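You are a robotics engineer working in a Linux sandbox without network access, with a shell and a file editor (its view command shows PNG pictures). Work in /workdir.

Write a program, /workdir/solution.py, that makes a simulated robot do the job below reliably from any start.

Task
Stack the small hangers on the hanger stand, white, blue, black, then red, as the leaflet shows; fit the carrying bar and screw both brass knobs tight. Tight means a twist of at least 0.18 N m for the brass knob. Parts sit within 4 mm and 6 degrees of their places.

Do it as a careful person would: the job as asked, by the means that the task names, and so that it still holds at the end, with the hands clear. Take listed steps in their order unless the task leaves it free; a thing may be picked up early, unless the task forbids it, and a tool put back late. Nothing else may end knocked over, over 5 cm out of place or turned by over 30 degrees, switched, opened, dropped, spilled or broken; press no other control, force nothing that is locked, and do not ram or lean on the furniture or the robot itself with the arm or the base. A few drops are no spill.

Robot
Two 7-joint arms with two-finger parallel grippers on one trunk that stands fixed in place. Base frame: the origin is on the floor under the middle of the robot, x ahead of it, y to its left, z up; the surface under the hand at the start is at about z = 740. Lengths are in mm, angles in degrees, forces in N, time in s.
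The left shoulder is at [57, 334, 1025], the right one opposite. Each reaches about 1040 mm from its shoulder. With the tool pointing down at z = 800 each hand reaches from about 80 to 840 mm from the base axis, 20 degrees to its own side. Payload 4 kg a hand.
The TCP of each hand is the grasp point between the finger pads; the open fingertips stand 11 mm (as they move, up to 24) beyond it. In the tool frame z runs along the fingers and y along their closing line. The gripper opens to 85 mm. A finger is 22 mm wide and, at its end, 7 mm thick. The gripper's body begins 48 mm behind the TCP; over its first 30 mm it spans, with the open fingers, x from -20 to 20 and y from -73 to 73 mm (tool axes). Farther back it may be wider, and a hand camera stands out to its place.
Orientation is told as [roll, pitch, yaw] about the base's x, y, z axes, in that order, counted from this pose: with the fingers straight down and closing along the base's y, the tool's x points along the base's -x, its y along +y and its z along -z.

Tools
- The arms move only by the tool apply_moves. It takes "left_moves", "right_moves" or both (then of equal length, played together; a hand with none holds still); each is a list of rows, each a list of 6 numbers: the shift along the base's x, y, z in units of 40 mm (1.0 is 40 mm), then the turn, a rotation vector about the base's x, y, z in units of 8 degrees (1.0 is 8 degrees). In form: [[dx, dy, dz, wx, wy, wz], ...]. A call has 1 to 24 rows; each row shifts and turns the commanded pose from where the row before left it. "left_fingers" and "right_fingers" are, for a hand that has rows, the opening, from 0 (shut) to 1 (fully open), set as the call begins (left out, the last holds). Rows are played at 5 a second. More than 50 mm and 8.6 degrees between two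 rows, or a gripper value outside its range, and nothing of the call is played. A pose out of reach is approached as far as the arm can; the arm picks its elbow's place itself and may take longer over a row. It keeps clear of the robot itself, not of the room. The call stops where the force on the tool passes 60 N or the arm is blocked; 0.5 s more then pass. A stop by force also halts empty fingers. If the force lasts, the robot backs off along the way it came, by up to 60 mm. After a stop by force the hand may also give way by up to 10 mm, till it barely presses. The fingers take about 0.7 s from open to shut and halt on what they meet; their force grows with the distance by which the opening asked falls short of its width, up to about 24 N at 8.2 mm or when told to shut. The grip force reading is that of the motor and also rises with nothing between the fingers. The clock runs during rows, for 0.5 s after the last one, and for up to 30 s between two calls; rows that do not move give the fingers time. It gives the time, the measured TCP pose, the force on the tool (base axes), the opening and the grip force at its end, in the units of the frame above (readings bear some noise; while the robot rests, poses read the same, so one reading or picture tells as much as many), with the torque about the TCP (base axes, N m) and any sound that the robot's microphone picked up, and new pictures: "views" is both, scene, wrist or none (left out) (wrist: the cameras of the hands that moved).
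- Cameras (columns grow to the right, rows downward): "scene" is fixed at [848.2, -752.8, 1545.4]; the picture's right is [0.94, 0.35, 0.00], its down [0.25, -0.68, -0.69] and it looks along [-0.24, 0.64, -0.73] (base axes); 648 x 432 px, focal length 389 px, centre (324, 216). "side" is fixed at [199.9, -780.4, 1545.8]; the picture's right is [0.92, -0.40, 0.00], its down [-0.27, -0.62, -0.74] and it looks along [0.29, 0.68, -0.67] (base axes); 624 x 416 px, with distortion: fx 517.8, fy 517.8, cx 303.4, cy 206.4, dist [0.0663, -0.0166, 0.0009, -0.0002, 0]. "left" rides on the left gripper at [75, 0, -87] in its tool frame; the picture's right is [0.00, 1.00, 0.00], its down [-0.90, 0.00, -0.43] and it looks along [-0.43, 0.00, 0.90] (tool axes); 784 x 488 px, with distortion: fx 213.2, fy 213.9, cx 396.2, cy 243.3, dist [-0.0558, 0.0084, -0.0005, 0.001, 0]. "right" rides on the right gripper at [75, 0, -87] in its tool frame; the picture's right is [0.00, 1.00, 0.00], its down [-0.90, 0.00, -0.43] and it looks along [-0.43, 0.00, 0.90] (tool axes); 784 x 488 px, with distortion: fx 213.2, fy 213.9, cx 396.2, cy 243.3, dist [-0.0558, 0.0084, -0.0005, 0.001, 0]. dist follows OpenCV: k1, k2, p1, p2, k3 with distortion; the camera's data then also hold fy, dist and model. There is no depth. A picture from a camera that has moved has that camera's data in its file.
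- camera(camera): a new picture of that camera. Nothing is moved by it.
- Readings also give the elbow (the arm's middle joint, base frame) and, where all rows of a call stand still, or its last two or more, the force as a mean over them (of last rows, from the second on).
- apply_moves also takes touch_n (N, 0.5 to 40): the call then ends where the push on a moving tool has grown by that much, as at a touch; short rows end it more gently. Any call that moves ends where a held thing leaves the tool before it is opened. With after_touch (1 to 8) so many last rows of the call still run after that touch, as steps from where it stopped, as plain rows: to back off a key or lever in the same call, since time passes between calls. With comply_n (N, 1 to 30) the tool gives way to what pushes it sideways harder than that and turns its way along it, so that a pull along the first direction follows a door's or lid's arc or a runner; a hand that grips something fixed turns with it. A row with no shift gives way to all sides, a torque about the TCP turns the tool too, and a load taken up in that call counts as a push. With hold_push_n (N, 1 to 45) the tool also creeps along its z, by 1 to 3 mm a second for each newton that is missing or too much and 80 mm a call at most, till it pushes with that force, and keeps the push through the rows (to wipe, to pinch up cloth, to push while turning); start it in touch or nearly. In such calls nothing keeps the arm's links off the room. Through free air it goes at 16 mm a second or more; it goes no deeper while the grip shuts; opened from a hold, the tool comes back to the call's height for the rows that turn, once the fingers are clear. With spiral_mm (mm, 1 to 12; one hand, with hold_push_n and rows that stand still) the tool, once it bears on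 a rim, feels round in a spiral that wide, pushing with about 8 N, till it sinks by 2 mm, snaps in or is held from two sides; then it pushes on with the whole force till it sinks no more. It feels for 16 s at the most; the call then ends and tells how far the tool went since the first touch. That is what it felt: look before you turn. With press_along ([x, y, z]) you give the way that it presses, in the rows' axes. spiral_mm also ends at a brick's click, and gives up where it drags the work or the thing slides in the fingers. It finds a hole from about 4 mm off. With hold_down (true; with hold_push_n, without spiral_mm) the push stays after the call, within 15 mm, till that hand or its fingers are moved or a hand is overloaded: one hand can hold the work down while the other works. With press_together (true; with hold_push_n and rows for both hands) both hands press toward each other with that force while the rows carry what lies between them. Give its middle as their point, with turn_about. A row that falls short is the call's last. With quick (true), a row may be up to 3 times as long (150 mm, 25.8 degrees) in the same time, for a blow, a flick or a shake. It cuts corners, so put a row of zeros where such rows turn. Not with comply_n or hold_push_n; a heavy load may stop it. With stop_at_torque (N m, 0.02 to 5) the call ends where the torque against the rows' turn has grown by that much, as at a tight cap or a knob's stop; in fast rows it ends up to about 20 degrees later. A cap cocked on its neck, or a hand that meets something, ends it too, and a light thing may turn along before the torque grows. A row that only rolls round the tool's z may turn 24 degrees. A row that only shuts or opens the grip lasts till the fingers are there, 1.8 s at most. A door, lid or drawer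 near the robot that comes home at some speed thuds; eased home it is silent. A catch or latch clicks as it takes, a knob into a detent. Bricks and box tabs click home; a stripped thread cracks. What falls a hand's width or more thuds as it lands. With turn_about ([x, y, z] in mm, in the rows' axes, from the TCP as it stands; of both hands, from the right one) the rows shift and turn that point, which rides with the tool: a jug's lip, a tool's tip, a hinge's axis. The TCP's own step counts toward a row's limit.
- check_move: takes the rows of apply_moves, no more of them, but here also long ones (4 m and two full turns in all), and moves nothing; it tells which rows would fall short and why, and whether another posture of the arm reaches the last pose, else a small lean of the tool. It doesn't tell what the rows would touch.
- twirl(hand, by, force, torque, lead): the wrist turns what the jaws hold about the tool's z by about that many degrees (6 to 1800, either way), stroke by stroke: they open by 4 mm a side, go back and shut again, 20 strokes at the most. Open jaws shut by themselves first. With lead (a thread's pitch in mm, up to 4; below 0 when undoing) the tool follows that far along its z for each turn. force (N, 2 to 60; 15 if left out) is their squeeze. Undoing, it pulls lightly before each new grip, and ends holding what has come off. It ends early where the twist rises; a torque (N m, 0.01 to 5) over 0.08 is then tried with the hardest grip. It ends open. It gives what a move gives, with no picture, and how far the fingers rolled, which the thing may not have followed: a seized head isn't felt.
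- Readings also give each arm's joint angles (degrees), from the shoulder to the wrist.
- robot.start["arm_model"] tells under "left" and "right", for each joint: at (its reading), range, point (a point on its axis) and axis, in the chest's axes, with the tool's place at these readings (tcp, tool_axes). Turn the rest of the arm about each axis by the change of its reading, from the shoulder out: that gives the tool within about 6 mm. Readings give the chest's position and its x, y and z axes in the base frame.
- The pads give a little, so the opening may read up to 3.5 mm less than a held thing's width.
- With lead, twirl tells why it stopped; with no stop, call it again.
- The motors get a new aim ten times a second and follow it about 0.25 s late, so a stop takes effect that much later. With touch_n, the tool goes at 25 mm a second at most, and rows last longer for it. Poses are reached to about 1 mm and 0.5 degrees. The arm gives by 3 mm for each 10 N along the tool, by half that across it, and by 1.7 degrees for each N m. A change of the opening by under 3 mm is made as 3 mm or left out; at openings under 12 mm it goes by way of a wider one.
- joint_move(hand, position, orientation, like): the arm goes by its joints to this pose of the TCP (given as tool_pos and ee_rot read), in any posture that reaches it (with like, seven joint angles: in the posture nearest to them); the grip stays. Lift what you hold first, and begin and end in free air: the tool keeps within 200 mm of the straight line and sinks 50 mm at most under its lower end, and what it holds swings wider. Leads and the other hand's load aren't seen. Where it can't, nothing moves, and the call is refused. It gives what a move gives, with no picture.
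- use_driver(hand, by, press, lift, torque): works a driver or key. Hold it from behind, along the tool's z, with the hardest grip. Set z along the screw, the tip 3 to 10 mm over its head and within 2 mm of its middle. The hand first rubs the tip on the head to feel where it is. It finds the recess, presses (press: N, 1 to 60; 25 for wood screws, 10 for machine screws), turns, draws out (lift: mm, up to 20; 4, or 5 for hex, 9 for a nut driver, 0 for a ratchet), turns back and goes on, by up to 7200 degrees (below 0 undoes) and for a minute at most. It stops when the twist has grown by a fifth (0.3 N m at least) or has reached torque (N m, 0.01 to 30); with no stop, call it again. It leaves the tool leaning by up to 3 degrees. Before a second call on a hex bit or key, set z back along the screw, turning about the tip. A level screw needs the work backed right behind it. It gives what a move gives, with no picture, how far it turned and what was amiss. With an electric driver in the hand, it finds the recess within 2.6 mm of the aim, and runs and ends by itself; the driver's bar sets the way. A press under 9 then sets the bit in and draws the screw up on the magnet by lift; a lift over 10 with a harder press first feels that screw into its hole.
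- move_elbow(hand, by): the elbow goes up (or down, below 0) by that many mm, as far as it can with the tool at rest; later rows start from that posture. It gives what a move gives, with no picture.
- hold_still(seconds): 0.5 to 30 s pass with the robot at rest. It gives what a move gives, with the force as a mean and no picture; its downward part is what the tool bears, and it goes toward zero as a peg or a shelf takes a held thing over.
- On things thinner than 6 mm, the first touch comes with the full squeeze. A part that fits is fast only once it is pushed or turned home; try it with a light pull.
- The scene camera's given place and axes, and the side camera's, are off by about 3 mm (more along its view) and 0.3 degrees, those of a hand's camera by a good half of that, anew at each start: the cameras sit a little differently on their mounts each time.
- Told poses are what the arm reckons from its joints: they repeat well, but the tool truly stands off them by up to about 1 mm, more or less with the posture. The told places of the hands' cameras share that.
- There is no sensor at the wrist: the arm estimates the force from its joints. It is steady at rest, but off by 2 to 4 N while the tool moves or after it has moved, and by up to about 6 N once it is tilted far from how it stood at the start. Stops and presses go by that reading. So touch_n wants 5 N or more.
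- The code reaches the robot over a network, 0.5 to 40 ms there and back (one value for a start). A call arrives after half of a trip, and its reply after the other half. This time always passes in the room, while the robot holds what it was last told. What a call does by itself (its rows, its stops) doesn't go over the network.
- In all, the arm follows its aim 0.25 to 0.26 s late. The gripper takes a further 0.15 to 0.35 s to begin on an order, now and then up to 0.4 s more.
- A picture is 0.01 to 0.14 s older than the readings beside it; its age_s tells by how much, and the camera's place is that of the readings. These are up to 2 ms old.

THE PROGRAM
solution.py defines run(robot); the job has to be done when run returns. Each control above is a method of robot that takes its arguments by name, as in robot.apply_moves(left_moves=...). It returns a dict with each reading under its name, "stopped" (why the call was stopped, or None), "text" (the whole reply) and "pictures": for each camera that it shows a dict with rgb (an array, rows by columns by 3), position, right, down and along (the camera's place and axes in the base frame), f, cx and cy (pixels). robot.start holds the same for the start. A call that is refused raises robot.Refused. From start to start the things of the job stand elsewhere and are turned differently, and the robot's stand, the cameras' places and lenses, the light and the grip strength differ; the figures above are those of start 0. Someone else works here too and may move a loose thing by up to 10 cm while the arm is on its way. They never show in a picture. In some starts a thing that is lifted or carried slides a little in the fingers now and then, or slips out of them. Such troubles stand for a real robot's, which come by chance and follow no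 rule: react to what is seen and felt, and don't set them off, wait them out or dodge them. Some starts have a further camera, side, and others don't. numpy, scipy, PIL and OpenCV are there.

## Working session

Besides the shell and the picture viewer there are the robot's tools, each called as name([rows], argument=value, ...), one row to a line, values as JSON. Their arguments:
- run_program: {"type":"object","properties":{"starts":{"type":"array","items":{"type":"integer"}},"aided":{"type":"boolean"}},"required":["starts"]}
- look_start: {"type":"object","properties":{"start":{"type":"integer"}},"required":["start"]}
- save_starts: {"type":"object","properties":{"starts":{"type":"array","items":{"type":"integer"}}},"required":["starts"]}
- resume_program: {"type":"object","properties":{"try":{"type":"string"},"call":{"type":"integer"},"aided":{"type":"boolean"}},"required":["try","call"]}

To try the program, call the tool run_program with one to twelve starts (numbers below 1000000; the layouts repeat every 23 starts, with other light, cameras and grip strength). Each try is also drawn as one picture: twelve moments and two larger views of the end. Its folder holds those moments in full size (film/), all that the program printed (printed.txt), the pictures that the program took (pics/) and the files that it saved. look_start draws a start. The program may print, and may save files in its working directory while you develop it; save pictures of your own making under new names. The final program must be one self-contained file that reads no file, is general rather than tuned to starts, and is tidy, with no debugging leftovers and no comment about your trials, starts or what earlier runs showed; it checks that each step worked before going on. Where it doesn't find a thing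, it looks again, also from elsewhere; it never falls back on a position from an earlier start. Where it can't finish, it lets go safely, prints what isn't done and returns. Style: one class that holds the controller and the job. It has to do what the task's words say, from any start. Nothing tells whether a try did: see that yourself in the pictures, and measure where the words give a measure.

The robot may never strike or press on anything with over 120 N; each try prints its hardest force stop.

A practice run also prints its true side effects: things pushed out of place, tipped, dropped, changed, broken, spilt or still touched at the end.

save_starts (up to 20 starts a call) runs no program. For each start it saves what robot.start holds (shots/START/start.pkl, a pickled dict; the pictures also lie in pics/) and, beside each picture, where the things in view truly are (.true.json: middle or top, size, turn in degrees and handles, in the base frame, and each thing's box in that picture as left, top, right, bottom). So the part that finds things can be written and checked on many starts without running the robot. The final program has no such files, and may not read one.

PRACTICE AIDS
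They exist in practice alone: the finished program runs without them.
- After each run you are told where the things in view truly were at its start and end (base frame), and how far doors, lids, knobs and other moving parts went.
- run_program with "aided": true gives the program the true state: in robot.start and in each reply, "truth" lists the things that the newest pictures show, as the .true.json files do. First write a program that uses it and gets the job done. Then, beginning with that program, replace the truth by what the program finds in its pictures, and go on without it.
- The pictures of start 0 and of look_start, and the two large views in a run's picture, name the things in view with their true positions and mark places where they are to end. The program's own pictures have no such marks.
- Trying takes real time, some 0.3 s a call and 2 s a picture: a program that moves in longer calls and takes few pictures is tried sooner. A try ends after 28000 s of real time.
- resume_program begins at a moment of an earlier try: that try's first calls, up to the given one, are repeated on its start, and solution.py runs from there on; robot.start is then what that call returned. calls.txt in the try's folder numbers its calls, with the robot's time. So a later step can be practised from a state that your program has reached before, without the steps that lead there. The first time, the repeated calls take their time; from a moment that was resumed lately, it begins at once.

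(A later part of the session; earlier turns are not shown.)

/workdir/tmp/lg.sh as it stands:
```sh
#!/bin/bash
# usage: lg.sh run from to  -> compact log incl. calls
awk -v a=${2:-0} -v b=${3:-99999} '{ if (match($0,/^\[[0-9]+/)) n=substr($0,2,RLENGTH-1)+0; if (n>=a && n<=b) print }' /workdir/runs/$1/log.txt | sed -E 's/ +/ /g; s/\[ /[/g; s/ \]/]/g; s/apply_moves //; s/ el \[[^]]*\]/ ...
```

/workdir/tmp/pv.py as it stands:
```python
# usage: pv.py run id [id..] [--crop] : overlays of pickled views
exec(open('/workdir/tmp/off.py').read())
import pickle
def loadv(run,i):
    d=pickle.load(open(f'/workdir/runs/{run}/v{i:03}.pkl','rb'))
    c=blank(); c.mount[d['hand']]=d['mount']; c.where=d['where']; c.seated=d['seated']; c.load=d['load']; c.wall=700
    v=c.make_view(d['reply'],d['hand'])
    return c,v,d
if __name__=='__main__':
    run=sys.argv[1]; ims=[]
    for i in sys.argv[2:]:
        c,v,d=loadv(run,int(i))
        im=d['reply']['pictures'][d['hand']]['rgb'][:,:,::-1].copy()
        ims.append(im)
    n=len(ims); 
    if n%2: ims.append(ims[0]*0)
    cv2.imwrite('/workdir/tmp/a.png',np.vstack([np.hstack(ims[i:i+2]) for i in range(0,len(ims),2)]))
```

run_program(starts=[23,24,25,26,27,28,29,30,31,32,33,34])

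```text
start 23: the program ran to its end; ended at 1100 s after 469 calls; force stops 0; side effects: none; picture: runs/028_start23/film.png
truly, at the start (base frame, mm): hanger stand middle [556.0, 94.0, 800.0], turned -168.0 degrees; small hanger middle [435.0, -263.0, 745.0], turned -65.0 degrees; small hanger middle [751.0, 359.0, 745.0], turned -90.0 degrees; small hanger middle [522.0, 364.0, 745.0], turned -87.0 degrees; small hanger middle [696.0, -328.0, 745.0], turned -97.0 degrees; carrying bar middle [790.0, -24.0, 746.0], turned -90.0 degrees; brass knob middle [362.0, 210.0, 751.0], turned -121.0 degrees; brass knob middle [512.0, -53.0, 751.0], turned 39.0 degrees
truly, at the end (base frame, mm): hanger stand middle [556.0, 95.0, 800.0], turned -168.0 degrees; small hanger middle [563.0, 65.0, 765.0], turned -167.0 degrees; small hanger middle [563.0, 63.0, 775.0], turned -168.0 degrees; small hanger middle [561.0, 64.0, 785.0], turned -168.0 degrees; small hanger middle [561.0, 63.0, 795.0], turned -168.0 degrees; carrying bar middle [551.0, 123.0, 841.0], turned -168.0 degrees; brass knob middle [669.0, 148.0, 859.0], turned -116.0 degrees; brass knob middle [431.0, 96.0, 859.0], turned 161.0 degrees; drying rod middle [544.0, -658.0, 763.0], turned -90.0 degrees
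!90 the left arm stopped: stopped in row 6 (left hand): the held thing left the tool; the comm
!233 the bar does not go over the posts
All parts are seated and both knobs are tight.
seated 7 tight 2 wall 628.0 elbow gap 263 cpu 79

start 24: the program ran to its end; ended at 900 s after 238 calls; force stops 0; side effects: none; picture: runs/028_start24/film.png
truly, at the start (base frame, mm): hanger stand middle [548.0, -35.0, 800.0], turned 178.0 degrees; small hanger middle [450.0, -203.0, 745.0], turned -178.0 degrees; small hanger middle [748.0, 355.0, 745.0], turned -90.0 degrees; small hanger middle [494.0, 293.0, 745.0], turned -62.0 degrees; small hanger middle [731.0, -282.0, 745.0], turned -89.0 degrees; carrying bar middle [771.0, 51.0, 746.0], turned -91.0 degrees; brass knob middle [544.0, 83.0, 751.0], turned -69.0 degrees; brass knob middle [570.0, -385.0, 751.0], turned 107.0 degrees
truly, at the end (base frame, mm): hanger stand middle [548.0, -33.0, 800.0], turned 177.0 degrees; small hanger middle [545.0, -66.0, 765.0], turned 177.0 degrees; small hanger middle [545.0, -66.0, 775.0], turned 177.0 degrees; small hanger middle [546.0, -66.0, 785.0], turned 177.0 degrees; small hanger middle [545.0, -66.0, 795.0], turned 177.0 degrees; carrying bar middle [550.0, -6.0, 841.0], turned -3.0 degrees; brass knob middle [427.0, 1.0, 859.0], turned -114.0 degrees; brass knob middle [671.0, -11.0, 859.0], turned 126.0 degrees; drying rod middle [544.0, -658.0, 763.0], turned -90.0 degrees
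All parts are seated and both knobs are tight.
seated 7 tight 2 wall 628.0 elbow gap 284 cpu 30

start 25: the program ran to its end; ended at 784 s after 242 calls; force stops 0; side effects: none; picture: runs/028_start25/film.png
truly, at the start (base frame, mm): hanger stand middle [638.0, 40.0, 800.0], turned -90.0 degrees; small hanger middle [411.0, -214.0, 745.0], turned 164.0 degrees; small hanger middle [734.0, 366.0, 745.0], turned -85.0 degrees; small hanger middle [426.0, 366.0, 745.0], turned -177.0 degrees; small hanger middle [771.0, -375.0, 745.0], turned -119.0 degrees; carrying bar middle [755.0, 61.0, 746.0], turned -89.0 degrees; brass knob middle [694.0, -161.0, 751.0], turned 6.0 degrees; brass knob middle [526.0, -23.0, 751.0], turned -2.0 degrees
truly, at the end (base frame, mm): hanger stand middle [638.0, 39.0, 800.0], turned -90.0 degrees; small hanger middle [672.0, 39.0, 765.0], turned -89.0 degrees; small hanger middle [671.0, 40.0, 775.0], turned -90.0 degrees; small hanger middle [671.0, 39.0, 785.0], turned -89.0 degrees; small hanger middle [671.0, 41.0, 795.0], turned -90.0 degrees; carrying bar middle [611.0, 39.0, 841.0], turned -90.0 degrees; brass knob middle [611.0, -83.0, 859.0], turned 162.0 degrees; brass knob middle [609.0, 161.0, 859.0], turned 17.0 degrees; drying rod middle [542.0, -635.0, 763.0], turned -96.0 degrees
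All parts are seated and both knobs are tight.
seated 7 tight 2 wall 631.0 elbow gap 212 cpu 33

start 26: the program ran to its end; ended at 1180 s after 483 calls; force stops 0; side effects: none; picture: runs/028_start26/film.png
truly, at the start (base frame, mm): hanger stand middle [599.0, 137.0, 800.0], turned -88.0 degrees; small hanger middle [492.0, -204.0, 745.0], turned -14.0 degrees; small hanger middle [751.0, 465.0, 745.0], turned -91.0 degrees; small hanger middle [479.0, 526.0, 745.0], turned -51.0 degrees; small hanger middle [751.0, -227.0, 745.0], turned -90.0 degrees; carrying bar middle [810.0, 130.0, 746.0], turned -90.0 degrees; brass knob middle [730.0, 170.0, 751.0], turned 106.0 degrees; brass knob middle [446.0, 127.0, 751.0], turned 135.0 degrees
truly, at the end (base frame, mm): hanger stand middle [619.0, 126.0, 800.0], turned -77.0 degrees; small hanger middle [651.0, 132.0, 765.0], turned -78.0 degrees; small hanger middle [651.0, 133.0, 775.0], turned -78.0 degrees; small hanger middle [652.0, 134.0, 785.0], turned -77.0 degrees; small hanger middle [652.0, 133.0, 795.0], turned -77.0 degrees; carrying bar middle [593.0, 120.0, 841.0], turned 102.0 degrees; brass knob middle [619.0, 1.0, 859.0], turned -57.0 degrees; brass knob middle [565.0, 239.0, 859.0], turned 169.0 degrees; drying rod middle [544.0, -558.0, 763.0], turned -90.0 degrees; drying rod middle [578.0, -558.0, 763.0], turned -90.0 degrees
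!169 the bar is not seen in its place
!197 the bar cannot be reached
!223 the bar cannot be reached
!251 the bar is not where it was
All parts are seated and both knobs are tight.
seated 7 tight 2 wall 727.0 elbow gap 313 cpu 149

start 27: the program ran to its end; ended at 1026 s after 329 calls; force stops 0; side effects: none; picture: runs/028_start27/film.png
truly, at the start (base frame, mm): hanger stand middle [660.0, 35.0, 800.0], turned -86.0 degrees; small hanger middle [482.0, -353.0, 745.0], turned 100.0 degrees; small hanger middle [759.0, 365.0, 745.0], turned -94.0 degrees; small hanger middle [401.0, 225.0, 745.0], turned 97.0 degrees; small hanger middle [770.0, -294.0, 745.0], turned -94.0 degrees; carrying bar middle [811.0, 44.0, 746.0], turned -96.0 degrees; brass knob middle [454.0, -5.0, 751.0], turned -131.0 degrees; brass knob middle [518.0, -72.0, 751.0], turned -113.0 degrees
truly, at the end (base frame, mm): hanger stand middle [659.0, 34.0, 800.0], turned -86.0 degrees; small hanger middle [692.0, 36.0, 765.0], turned -86.0 degrees; small hanger middle [693.0, 37.0, 775.0], turned -86.0 degrees; small hanger middle [692.0, 35.0, 785.0], turned -86.0 degrees; small hanger middle [691.0, 37.0, 795.0], turned -85.0 degrees; carrying bar middle [632.0, 33.0, 841.0], turned -86.0 degrees; brass knob middle [623.0, 154.0, 859.0], turned -125.0 degrees; brass knob middle [639.0, -89.0, 859.0], turned 46.0 degrees; drying rod middle [544.0, -658.0, 763.0], turned -90.0 degrees
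!131 the right arm stopped: stopped in row 7 (right hand): the held thing left the tool; the co
All parts are seated and both knobs are tight.
seated 7 tight 2 wall 628.0 elbow gap 217 cpu 45

start 28: the program ran to its end; ended at 771 s after 247 calls; force stops 0; side effects: none; picture: runs/028_start28/film.png
truly, at the start (base frame, mm): hanger stand middle [625.0, -41.0, 800.0], turned -92.0 degrees; small hanger middle [446.0, -352.0, 745.0], turned 161.0 degrees; small hanger middle [762.0, 360.0, 745.0], turned 108.0 degrees; small hanger middle [352.0, 187.0, 745.0], turned 94.0 degrees; small hanger middle [723.0, -422.0, 745.0], turned -102.0 degrees; carrying bar middle [743.0, -7.0, 746.0], turned -101.0 degrees; brass knob middle [516.0, 93.0, 751.0], turned 102.0 degrees; brass knob middle [425.0, -40.0, 751.0], turned -154.0 degrees
truly, at the end (base frame, mm): hanger stand middle [624.0, -40.0, 800.0], turned -92.0 degrees; small hanger middle [656.0, -43.0, 765.0], turned -93.0 degrees; small hanger middle [658.0, -41.0, 775.0], turned -92.0 degrees; small hanger middle [657.0, -43.0, 785.0], turned -92.0 degrees; small hanger middle [658.0, -43.0, 795.0], turned -92.0 degrees; carrying bar middle [597.0, -38.0, 841.0], turned -93.0 degrees; brass knob middle [601.0, 83.0, 859.0], turned -61.0 degrees; brass knob middle [592.0, -161.0, 859.0], turned -111.0 degrees
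All parts are seated and both knobs are tight.
seated 7 tight 2 wall 532.0 elbow gap 184 cpu 36

start 29: the program ran to its end; ended at 1027 s after 406 calls; force stops 0; side effects: none; picture: runs/028_start29/film.png
truly, at the start (base frame, mm): hanger stand middle [672.0, 113.0, 800.0], turned -87.0 degrees; small hanger middle [545.0, -298.0, 745.0], turned 91.0 degrees; small hanger middle [788.0, 454.0, 745.0], turned -40.0 degrees; small hanger middle [454.0, 415.0, 745.0], turned 80.0 degrees; small hanger middle [748.0, -241.0, 745.0], turned -84.0 degrees; carrying bar middle [818.0, 69.0, 746.0], turned -91.0 degrees; brass knob middle [423.0, -30.0, 751.0], turned 143.0 degrees; brass knob middle [406.0, -125.0, 751.0], turned -50.0 degrees
truly, at the end (base frame, mm): hanger stand middle [672.0, 112.0, 800.0], turned -86.0 degrees; small hanger middle [706.0, 115.0, 765.0], turned -86.0 degrees; small hanger middle [706.0, 114.0, 775.0], turned -86.0 degrees; small hanger middle [705.0, 113.0, 785.0], turned -87.0 degrees; small hanger middle [705.0, 115.0, 795.0], turned -87.0 degrees; carrying bar middle [644.0, 112.0, 841.0], turned -87.0 degrees; brass knob middle [637.0, 232.0, 859.0], turned -180.0 degrees; brass knob middle [652.0, -11.0, 859.0], turned -123.0 degrees; drying rod middle [544.0, -608.0, 763.0], turned -90.0 degrees; drying rod middle [578.0, -608.0, 763.0], turned -90.0 degrees
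!202 the left arm stopped: stopped in row 5 (left hand): the held thing left the tool; the comm
All parts are seated and both knobs are tight.
seated 7 tight 2 wall 676.0 elbow gap 189 cpu 69

start 30: the program ran to its end; ended at 892 s after 602 calls; force stops 0; side effects: none; picture: runs/028_start30/film.png
truly, at the start (base frame, mm): hanger stand middle [682.0, 34.0, 800.0], turned -89.0 degrees; small hanger middle [473.0, -390.0, 745.0], turned -159.0 degrees; small hanger middle [798.0, 355.0, 745.0], turned -90.0 degrees; small hanger middle [456.0, 400.0, 745.0], turned 9.0 degrees; small hanger middle [791.0, -276.0, 745.0], turned -95.0 degrees; carrying bar middle [865.0, 27.0, 746.0], turned -89.0 degrees; brass knob middle [527.0, 159.0, 751.0], turned 78.0 degrees; brass knob middle [817.0, 6.0, 751.0], turned -106.0 degrees
truly, at the end (base frame, mm): hanger stand middle [552.0, 31.0, 785.0], turned -89.0 degrees; small hanger middle [560.0, 31.0, 818.0], turned -88.0 degrees; small hanger middle [550.0, 31.0, 816.0], turned -88.0 degrees; small hanger middle [540.0, 30.0, 814.0], turned -88.0 degrees; small hanger middle [530.0, 30.0, 812.0], turned -88.0 degrees; carrying bar middle [463.0, -159.0, 746.0], turned 2.0 degrees; brass knob middle [513.0, 173.0, 751.0], turned 78.0 degrees; brass knob middle [766.0, -72.0, 751.0], turned -110.0 degrees
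!21 the first knob is not where it was
!175 the stand is not where it was
!235 cannot find: stand
!283 cannot find: stand
!331 cannot find: stand
!379 cannot find: stand
!426 cannot find: stand
!474 cannot find: stand
Not done: bar, first knob, second knob
seated 4 tight 0 wall 637.0 elbow gap 188 cpu 66

start 31: the program ran to its end; ended at 1147 s after 496 calls; force stops 0; side effects: none; picture: runs/028_start31/film.png
truly, at the start (base frame, mm): hanger stand middle [580.0, 111.0, 800.0], turned 4.0 degrees; small hanger middle [538.0, -168.0, 745.0], turned 80.0 degrees; small hanger middle [764.0, 448.0, 745.0], turned -92.0 degrees; small hanger middle [503.0, 439.0, 745.0], turned -102.0 degrees; small hanger middle [750.0, -237.0, 745.0], turned -82.0 degrees; carrying bar middle [816.0, 78.0, 746.0], turned -97.0 degrees; brass knob middle [448.0, 246.0, 751.0], turned 171.0 degrees; brass knob middle [698.0, -43.0, 751.0], turned 74.0 degrees
truly, at the end (base frame, mm): hanger stand middle [581.0, 107.0, 800.0], turned 2.0 degrees; small hanger middle [579.0, 140.0, 765.0], turned 2.0 degrees; small hanger middle [579.0, 140.0, 775.0], turned 2.0 degrees; small hanger middle [581.0, 140.0, 785.0], turned 2.0 degrees; small hanger middle [578.0, 138.0, 795.0], turned 3.0 degrees; carrying bar middle [582.0, 80.0, 841.0], turned -178.0 degrees; brass knob middle [704.0, 83.0, 859.0], turned -43.0 degrees; brass knob middle [460.0, 74.0, 859.0], turned 112.0 degrees; drying rod middle [544.0, -608.0, 763.0], turned -90.0 degrees; drying rod middle [578.0, -608.0, 763.0], turned -90.0 degrees
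!24 the right arm stopped: stopped in row 7 (right hand): the held thing left the tool; the co
!137 the right arm stopped: stopped in row 7 (right hand): the held thing left the tool; the co
!332 the stand is not where it was
All parts are seated and both knobs are tight.
seated 7 tight 2 wall 682.0 elbow gap 275 cpu 81

start 32: the program ran to its end; ended at 867 s after 312 calls; force stops 0; side effects: none; picture: runs/028_start32/film.png
truly, at the start (base frame, mm): hanger stand middle [584.0, 58.0, 800.0], turned -88.0 degrees; small hanger middle [538.0, -279.0, 745.0], turned 72.0 degrees; small hanger middle [804.0, 370.0, 745.0], turned -88.0 degrees; small hanger middle [536.0, 394.0, 745.0], turned 87.0 degrees; small hanger middle [752.0, -237.0, 745.0], turned -90.0 degrees; carrying bar middle [768.0, 72.0, 746.0], turned -76.0 degrees; brass knob middle [468.0, -30.0, 751.0], turned 54.0 degrees; brass knob middle [475.0, 118.0, 751.0], turned -13.0 degrees
truly, at the end (base frame, mm): hanger stand middle [583.0, 59.0, 800.0], turned -89.0 degrees; small hanger middle [616.0, 60.0, 765.0], turned -88.0 degrees; small hanger middle [616.0, 60.0, 775.0], turned -88.0 degrees; small hanger middle [616.0, 59.0, 785.0], turned -89.0 degrees; small hanger middle [614.0, 60.0, 795.0], turned -88.0 degrees; carrying bar middle [555.0, 58.0, 841.0], turned -89.0 degrees; brass knob middle [558.0, -64.0, 859.0], turned 44.0 degrees; brass knob middle [552.0, 180.0, 859.0], turned 7.0 degrees; drying rod middle [544.0, -608.0, 763.0], turned -90.0 degrees; drying rod middle [578.0, -608.0, 763.0], turned -90.0 degrees
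!23 the fingers did not close on the white
All parts are seated and both knobs are tight.
seated 7 tight 2 wall 676.0 elbow gap 312 cpu 42

start 33: the program ran to its end; ended at 781 s after 260 calls; force stops 0; side effects: none; picture: runs/028_start33/film.png
truly, at the start (base frame, mm): hanger stand middle [687.0, -65.0, 800.0], turned -90.0 degrees; small hanger middle [507.0, -323.0, 745.0], turned -84.0 degrees; small hanger middle [759.0, 262.0, 745.0], turned -90.0 degrees; small hanger middle [505.0, 231.0, 745.0], turned 5.0 degrees; small hanger middle [724.0, -390.0, 745.0], turned -98.0 degrees; carrying bar middle [810.0, -51.0, 746.0], turned -94.0 degrees; brass knob middle [379.0, -172.0, 751.0], turned 9.0 degrees; brass knob middle [463.0, 35.0, 751.0], turned -35.0 degrees
truly, at the end (base frame, mm): hanger stand middle [687.0, -64.0, 800.0], turned -90.0 degrees; small hanger middle [720.0, -63.0, 765.0], turned -90.0 degrees; small hanger middle [721.0, -64.0, 775.0], turned -90.0 degrees; small hanger middle [720.0, -63.0, 785.0], turned -90.0 degrees; small hanger middle [719.0, -66.0, 795.0], turned -90.0 degrees; carrying bar middle [660.0, -64.0, 841.0], turned -90.0 degrees; brass knob middle [659.0, -186.0, 859.0], turned 179.0 degrees; brass knob middle [659.0, 58.0, 859.0], turned -31.0 degrees
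All parts are seated and both knobs are tight.
seated 7 tight 2 wall 532.0 elbow gap 169 cpu 37

start 34: the program ran to its end; ended at 870 s after 310 calls; force stops 0; side effects: none; picture: runs/028_start34/film.png
truly, at the start (base frame, mm): hanger stand middle [672.0, 7.0, 800.0], turned -88.0 degrees; small hanger middle [463.0, -309.0, 745.0], turned 131.0 degrees; small hanger middle [793.0, 364.0, 745.0], turned -86.0 degrees; small hanger middle [441.0, 412.0, 745.0], turned 51.0 degrees; small hanger middle [736.0, -325.0, 745.0], turned -81.0 degrees; carrying bar middle [789.0, 18.0, 746.0], turned -98.0 degrees; brass knob middle [638.0, 209.0, 751.0], turned -179.0 degrees; brass knob middle [346.0, 75.0, 751.0], turned -38.0 degrees
truly, at the end (base frame, mm): hanger stand middle [671.0, 7.0, 800.0], turned -88.0 degrees; small hanger middle [704.0, 8.0, 765.0], turned -88.0 degrees; small hanger middle [705.0, 8.0, 775.0], turned -88.0 degrees; small hanger middle [705.0, 8.0, 785.0], turned -88.0 degrees; small hanger middle [705.0, 9.0, 795.0], turned -88.0 degrees; carrying bar middle [644.0, 5.0, 841.0], turned -88.0 degrees; brass knob middle [639.0, 128.0, 859.0], turned 112.0 degrees; brass knob middle [647.0, -116.0, 859.0], turned 26.0 degrees; drying rod middle [544.0, -658.0, 763.0], turned -90.0 degrees
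!128 the right arm stopped: stopped in row 1 (right hand): the held thing left the tool; the co
All parts are seated and both knobs are tight.
seated 7 tight 2 wall 637.0 elbow gap 284 cpu 43
```

```bash
cd /workdir; grep -n "TROUBLE\|PICK\|INSTALL\|SLIDE\|RELAY\|PUT_DOWN\|MISS" runs/028_start30/log.txt | sed -E 's/ +/ /g' | cut -c1-200; ls runs/028_start30 | head -20
```

```text
35:[16 t26] INSTALL white
36:[16 t26] RELAY first knob
37:[16 t26] PICK first knob right [ 9.9 0. 29.4 0. 25. 0. ]
46:[21 t40] TROUBLE the first knob is not where it was ['install', 'clear_way', 'relay', 'pick', 'pick', 'locate']
93:[47 t86] INSTALL white
94:[47 t86] PICK white right [ 45.9 -13. 27.1 0. -10. 0. ]
142:[70 t137] INSTALL blue
143:[70 t137] PICK blue left [ 0. -13. 25.5 0. 0. 180. ]
193:[95 t183] INSTALL black
194:[95 t183] PICK black left [-20.9 -13. 27.1 0. -10. 180. ]
242:[118 t226] INSTALL red
243:[118 t226] PICK red right [ 4.1 -13. 27.1 0. 10. 0. ]
292:[142 t271] INSTALL bar
293:[142 t271] SLIDE bar left [861.6 72.8 778.8 -0. -30. -45. ] [-86. 122.9 0. ]
315:[157 t303] PICK bar left [ 8. 2. 30. -5. 20. 0.]
326:[164 t318] PICK bar left [ 8. 2. 30. -5. 20. 0.]
349:[175 t339] TROUBLE the stand is not where it was ['install', 'mount_flat', 'thread_on', 'aim']
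352:[176 t341] PUT_DOWN left [ 460. -160. 740. 0. 0. -177.9]
426:[235 t448] TROUBLE cannot find: stand ['survey']
484:[283 t537] TROUBLE cannot find: stand ['survey']
542:[331 t625] TROUBLE cannot find: stand ['survey']
600:[379 t713] TROUBLE cannot find: stand ['survey']
657:[426 t798] TROUBLE cannot find: stand ['survey']
715:[474 t884] TROUBLE cannot find: stand ['survey']
calls.txt
film
film.png
log.txt
pics
printed.txt
solution.py
v001.pkl
v002.pkl
v003.pkl
v004.pkl
v005.pkl
v006.pkl
v007.pkl
v008.pkl
v009.pkl
v010.pkl
v011.pkl
v012.pkl
v013.pkl
```

View /workdir/runs/028_start30/film.png

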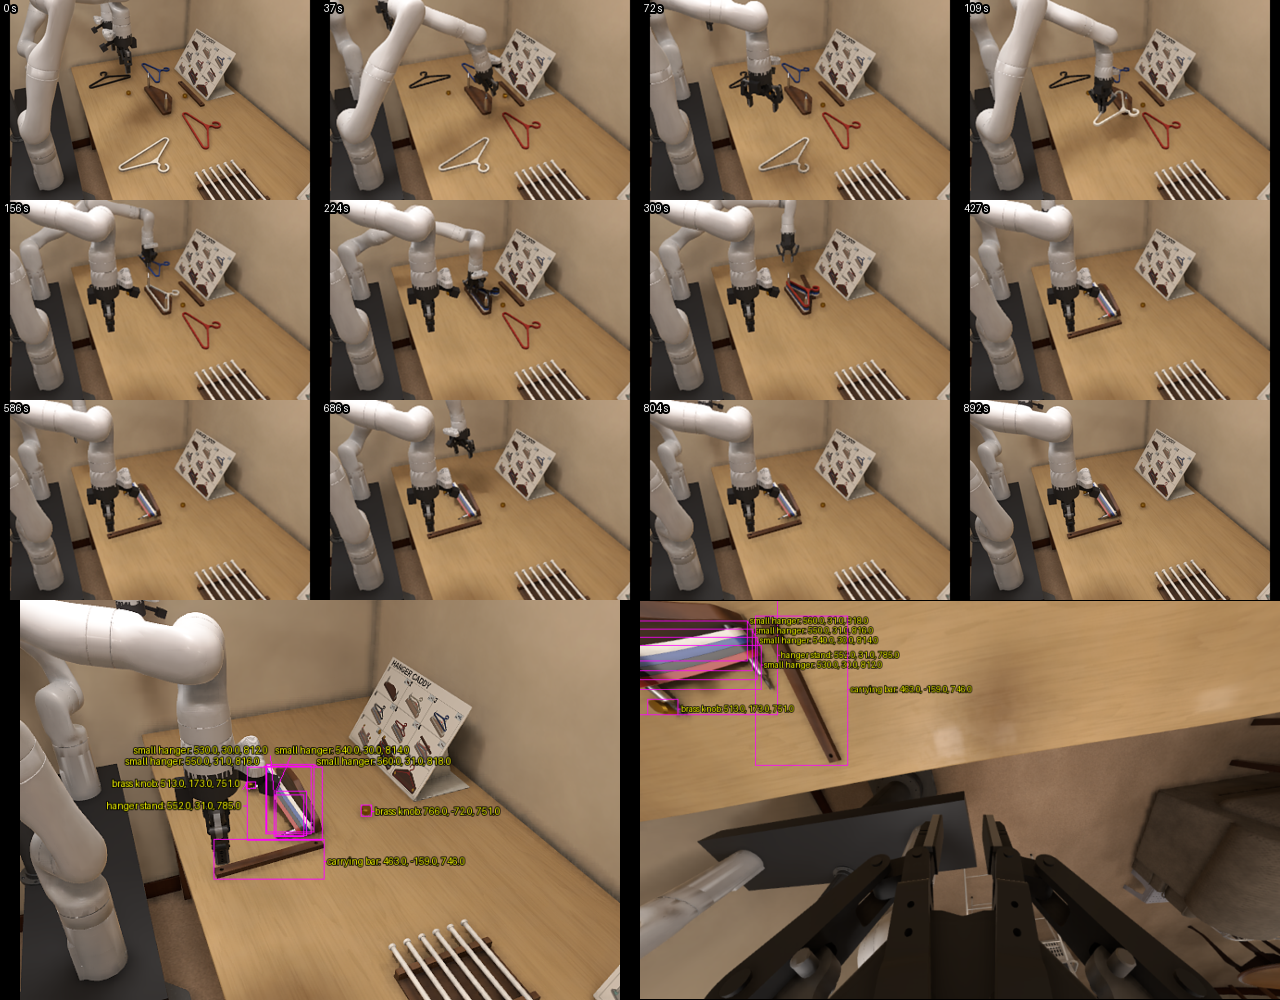

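```bash
cd /workdir; W=210 tmp/lg.sh 028_start30 140 180 | cut -c1-210; echo; W=210 tmp/lg.sh 028_start30 16 23 | tail -22
```

```text
[140 t270] . right 5 [641. 32. 817.1 0.5 10.2 -89.] F [2.4 0.3 0.1] Tz 0.28 gap 28.1 0.1 q7 66.0 67 
[141 t271] . right 3 [640.8 32. 862. 0.6 10.2 -89.] F [2.6 0.4 0.6] Tz 0.05 gap 28.1 0.1 q7 65.0 65 
[141 t271] CONFIRM right red [0. 0. 50. 0. 0. 0.]
[142 t271] . right 1 [640.8 32. 861.5 0.5 10.2 -89.] F [2. 0.5 0.7] Tz 0.04 gap 28.1 0.0 q7 65.0 66 
[142 t271] IN_SEAT red [0. 0. 50. 0. 0. 0.]
[142 t271] in_seat -> True
[142 t271] INSTALL bar
[142 t271] SLIDE bar left [861.6 72.8 778.8 -0. -30. -45.] [-86. 122.9 0.]
[143 t274] . right 7 [517.4 -148. 939.6 0.4 6.5 -124.8] F [2.9 1. -0.6] Tz 0.11 gap 30.8 0.2 q7 41.5 37 
[144 t276] . right 7 [393.2 -329.9 1015.7 0.2 3.1 -160.2] F [2.1 1.8 0.8] Tz 0.04 gap 30.8 0.0 q7 22.7 20 
[145 t278] . right 6 [290.2 -479.4 1079.7 0.1 0.1 170.2] F [0.6 -0.1 -0.2] Tz -0.01 gap 30.8 0.0 q7 18.5 22 
[146 t280] . left 8 [500.8 322.9 986.1 -0.4 -10.8 -124.1] F [0.6 1. 1.1] Tz -0.1 gap 0.0 27.0 q7 -39.6 -49 
[147 t282] . left 7 [680.2 197.9 904.1 -0.1 -20.7 -84.8] F [0.8 2.8 -0.1] Tz -0.15 gap 0.0 27.3 q7 -79.2 -90 
[148 t285] . left 7 [862.4 74. 825.4 -0.1 -30. -44.9] F [0.8 1.2 0.] Tz -0.19 gap 0.0 27.2 q7 -130.2 -140 
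[149 t286] . left 1 [862.4 73.9 825.2 -0.1 -30. -44.9] F [1. 1.2 0.1] Tz -0.2 gap 0.0 27.6 q7 -130.2 -140 
[149 t286] match bar [863. 27. 740. 0. 0. -90.] 0.60
[149 t286] fit find bar [38] [865. 26.1 739.4 -0. -0. -89.5] d [-0.6 0.4 -0.6 -0. -0. -0.3] n182 sh0.91 
[149 t286] fit find bar [38] [865. 26.1 739.4 -0. -0. -89.5] d [0.9 2. -0.6 -0. -0. 0.5] n182 sh0.91 
[150 t289] . left 4 [861.7 73.4 792.3 -0.1 -30. -44.9] F [0.1 -1.8 -0.1] Tz -0.15 gap 0.0 26.8 q7 -128.1 -138 
[151 t290] . left 2 [863. 72.9 788.7 -0.1 -30. -44.9] F [1.5 0.1 0.6] Tz -0.14 gap 0.0 27.4 q7 -128.3 -138 
[152 t292] . left 6 [861.8 73.3 779.4 0.6 -30.1 -45.2] F [2.4 -1.5 2.8] Tz 0.02 gap 0.0 27.1 q7 -126.9 -138 
[153 t297] . left 24 [792.4 170.7 779.4 0.6 -30.1 -45.3] F [3.3 -1.8 3.1] Tz -0.2 gap 0.0 27.5 q7 -101.4 -116 
[154 t299] . left 7 [776. 196.9 779.4 0.7 -30.1 -45.3] F [2. -0.3 4.9] Tz -0.06 gap 0.0 27.2 q7 -95.6 -110 
[155 t301] . left 5 [776. 196.9 779.4 0.7 -30.1 -45.3] F [2. -0.2 4.8] Tz -0.05 gap 0.0 27.2 q7 -95.6 -110 
[156 t302] . left 4 [773.8 196.5 826.3 0.5 -29.9 -45.3] F [1.7 0.4 0.7] Tz -0.19 gap 0.0 27.5 q7 -100.4 -115 
[157 t303] . left 1 [774.2 197.2 826.6 0.5 -29.9 -45.2] F [2.4 0.7 1.2] Tz -0.25 gap 0.0 27.2 q7 -100.3 -115 
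[157 t303] match bar [773. 156. 740. 0. 0. -99.] 0.79
[157 t303] fit find bar [39] [779.9 149.9 740.1 0. -0. -89.5] d [-0.9 0.9 0.1 0. -0. 0.1] n52 sh0.29 
[157 t303] fit find bar [39] [771.6 147.7 739.7 -0. -0. -99.4] d [8.4 -0.1 -0.3 -0. -0. -0.4] n164 sh0.92 
[157 t303] PICK bar left [8. 2. 30. -5. 20. 0.]
[158 t306] . left 8 [651.6 218.6 925.1 0. -26.8 -59.6] F [1.2 3.5 0.7] Tz -0.25 gap 38.0 0.0 q7 -89.2 -102 
[159 t308] . left 8 [667.8 205.5 924.2 -1.4 -15.8 -111.2] F [0.1 1. -0.6] Tz -0.09 gap 38.0 0.1 q7 -63.9 -72 
[160 t311] . left 8 [685. 194.2 925.7 -2.2 -5.2 -162.4] F [0.5 -1.3 -0.5] Tz -0.15 gap 38.0 0.1 q7 -24.1 -30 
[161 t313] . left 8 [701.2 183.7 925.6 -3.4 6.1 146.4] F [-0.2 0.9 -0.6] Tz -0.11 gap 38.0 0.0 q7 23.9 19 
[162 t315] . left 8 [717.8 171.3 924. -4.6 16.7 95.4] F [1.9 2.1 0.4] Tz -0.26 gap 38.0 0.1 q7 77.6 82 
[163 t317] . left 7 [770.5 155.5 814.5 -4.9 19.9 80.4] F [0.5 -0.6 -1.4] Tz -0.12 gap 38.0 0.1 q7 93.7 97 
[164 t318] . left 1 [770.4 155.6 815.2 -4.9 19.9 80.5] F [0.1 -0.5 -2.4] Tz -0.15 gap 38.0 0.1 q7 93.7 97 
[164 t318] match bar [773. 129. 740. 0. 0. -96.] 0.54
[164 t318] fit find bar [40] [772.9 147.5 740.5 0. -0. -98.9] d [-0. 1.3 0.5 0. -0. 0.6] n79 sh0.67 
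[164 t318] fit find bar [40] [770. 129.3 740.5 0. -0. -98.9] d [0. -3. 0.5 0. -0. -2.9] n80 sh0.67 
[164 t318] PICK bar left [8. 2. 30. -5. 20. 0.]
[165 t321] . left 2 [769.2 138. 816.1 -4.8 20.3 81.1] F [-0.2 0.7 0.5] Tz -0.07 gap 38.0 0.1 q7 91.9 95 
[166 t322] . left 1 [769.2 137.9 815. -4.8 20.3 81.1] F [-1.4 0.5 0.3] Tz -0.01 gap 38.0 0.0 q7 91.9 95 
[166 t322] match bar [770. 117. 740. 0. 0. -96.] 0.48
[166 t322] fit find bar [41] [770.1 130.3 740.4 0. -0. -98.7] d [-0.9 -0.1 0.4 0. -0. 0.3] n71 sh0.63 
[166 t322] fit find bar [41] [768.2 118.1 740.4 0. 0. -98.7] d [-0.9 -1.9 0.4 0. 0. -2.7] n72 sh0.58 
[167 t325] . left 2 [769.9 138.7 799.5 -5.3 19.9 81.4] F [1.8 1.4 0.7] Tz -0.22 gap 38.0 0.1 q7 92.1 96 
[168 t326] . left 2 [769.4 138.1 797.2 -4.8 19.8 81.] F [0.9 2.3 1.8] Tz -0.12 gap 38.0 0.0 q7 92.3 96 
[168 t326] LOWER left [769.3 138.5 770. -5. 20. -278.7]
[169 t328] . left 8 [768.8 138.5 769.2 -5.2 19.9 81.4] F [0.5 1.4 -0.1] Tz -0.15 gap 38.0 0.1 q7 93.0 97 
[169 t328] lower -> -0.8270158445985771
[170 t330] . left 5 [768.7 138.6 769.2 -5.1 20.4 81.4] F [0.7 0.2 -0.3] Tz -0.12 gap 26.5 33.7 q7 93.2 97 
[171 t332] . left 8 [777.6 130.4 813.4 -5.1 20.1 81.5] F [1.1 1.2 -1.9] Tz -0.27 gap 26.5 34.3 q7 90.7 94 
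[172 t333] . left 1 [777.5 130.1 813.4 -5.1 20.2 81.5] F [1.1 1.3 -1.8] Tz -0.25 gap 26.5 33.4 q7 90.7 94 
[172 t333] fit measure_load bar [42] [778.4 123.2 784.2 -0.2 0.1 82.3] d [1.5 0.1 0.1 -0.1 -0.1 0.8] n81 sh0.46 
[172 t333] THREAD_ON left [0. 0. 95. 0. 0. 180.]
[172 t333] AIM left [0. 0. 95. 0. 0. 180.]
[173 t336] . left 7 [701.2 147.9 932.8 -4.7 20.4 83.] F [2.7 0.1 -0.5] Tz -0.1 gap 25.9 33.8 q7 89.1 94 
[174 t338] . left 7 [561.6 160.7 966.5 -5.1 20. 90.1] F [2.3 0.9 0.2] Tz -0.28 gap 25.9 33.9 q7 84.7 92 
[175 t339] . left 1 [561.5 160.8 966.5 -5.1 20. 90.1] F [2. 1.1 0.1] Tz -0.27 gap 25.9 33.3 q7 84.8 92 
[175 t339] fit measure_load bar [43] [563.4 159.2 937.5 -0.2 -0.4 92.1] d [4.9 -0.1 0.2 -0. -0.3 1.2] n84 sh0.50 
[175 t339] match hanger [590. -6. 740. 0. 0. 105.] 0.15
[175 t339] fit find stand [43] [653.1 34.7 739.9 0. 0. -88.7] d [0.7 -0.4 -0.1 0. 0. 0.5] n7 sh0.05 
[175 t339] TROUBLE the stand is not where it was ['install', 'mount_flat', 'thread_on', 'aim']
[175 t339] FREE_HANDS
[176 t341] . left 1 [561.6 160.7 966.4 -5.1 20. 90.1] F [2.2 1.1 0.] Tz -0.28 gap 25.9 33.7 q7 84.8 92 
[176 t341] PUT_DOWN left [460. -160. 740. 0. 0. -177.9]
[177 t343] . left 7 [509.6 51.4 922.6 -5.3 20.1 124.6] F [2.7 -1.4 1.7] Tz -0.14 gap 25.9 34.2 q7 37.9 30 
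[178 t345] . left 7 [447.1 -78.9 866.7 -5. 20.2 166.2] F [1. -0.1 0.5] Tz -0.22 gap 25.9 33.9 q7 -21.8 -62 
[179 t347] . move_elbow left 0 [447.3 -78.9 866.9 -4.9 20.2 166.2] F [1.3 -0.9 -0.3] Tz -0.16 gap 25.9 33.7 q7 -41.7 -62 
[180 t348] . left 6 [458.1 -162. 813.4 -4.6 20.4 -179.6] F [-0.2 -0.1 0.4] Tz -0.1 gap 25.9 34.3 q7 -57.8 -77 

[16 t26] fit find black [3, 4, 7, 8] [467.4 338.7 740.6 0.1 0. 9.] d [0.8 2.6 0.6 0.1 0. 0.] n407 sh0.94 
[16 t26] match hanger [728. -270. 740. 0. 0. -96.] 0.96
[16 t26] fit find red [3, 4, 7, 8] [727.8 -268.9 742.8 -0. -0. -95.8] d [-1.1 -0.3 2.8 -0. -0. 0.2] n424 sh0.79 
[16 t26] match knob [818. 6. 740. 0. 0. 0.] 0.89
[16 t26] fit find first knob [3, 4, 7, 8] [816.9 4.9 740.6 -0. -0. 0.1] d [-1.1 -1.1 0.6 -0. -0. 0.1] n147 sh0.84 
[16 t26] match knob [530. 156. 740. 0. 0. 0.] 0.70
[16 t26] fit find second knob [3, 4, 7, 8] [526.9 156.8 740.9 0. -0. 0.] d [-3.1 0.8 0.9 0. -0. 0.] n67 sh0.91 
[16 t26] INSTALL white
[16 t26] RELAY first knob
[16 t26] PICK first knob right [9.9 0. 29.4 0. 25. 0.]
[17 t32] . left 3 [289.6 470.3 1079.9 0. 0.2 -169.8] F [-0.5 -0.7 -1.8] Tz -0.1 gap 30.4 0.1 q7 19.8 20 
[18 t35] . right 8 [454. -328.6 1007.8 0. 7.7 -177.6] F [1.2 1. -1.4] Tz -0.04 gap 43.9 0.1 q7 3.0 2 
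[19 t37] . right 8 [645.7 -151.7 922.5 0.2 17.2 -162.2] F [0.5 1. -1.5] Tz 0.04 gap 43.9 0.0 q7 -0.8 0 
[20 t39] . right 8 [807.7 0.4 813.7 0. 24.8 -150.] F [2.9 0.4 -0.8] Tz 0.28 gap 43.9 0.0 q7 6.5 9 
[21 t40] . right 1 [807.7 -0.1 814.7 0. 24.9 -150.] F [2.1 0.6 -1.2] Tz 0.15 gap 43.9 0.1 q7 6.5 9 
[21 t40] match knob [788. 39. 740. 0. 0. 0.] 0.35
[21 t40] fit find first knob [9] [817.4 3.5 740. 0. -0. 0.1] d [0.5 -1.4 0. 0. -0. 0.] n3 sh0.06 
[21 t40] fit find first knob [9] [788. 39. 740. 0. 0. 0.] d [0. 0. 0. 0. 0. 0.] n0 sh0.00 
[21 t40] TROUBLE the first knob is not where it was ['install', 'clear_way', 'relay', 'pick', 'pick', 'locate']
[21 t40] FREE_HANDS
[22 t42] . right 5 [807.7 -0.1 814.7 0. 24.9 -150.] F [2. 0.6 -1.1] Tz 0.14 gap 52.0 0.1 q7 6.5 9 
[23 t44] . right 6 [808.4 -0. 875.1 0. 24.9 -150.] F [1.5 1.4 -1.8] Tz 0.14 gap 52.0 0.0 q7 6.4 8 
```

```bash
cd /workdir; python3 tmp/pv.py 028_start30 39 41 42 43; ls runs/028_start30/film
```

```text
00_0s.png
01_37s.png
02_72s.png
03_109s.png
04_156s.png
05_224s.png
06_309s.png
07_427s.png
08_586s.png
09_686s.png
10_804s.png
11_892s.png
```

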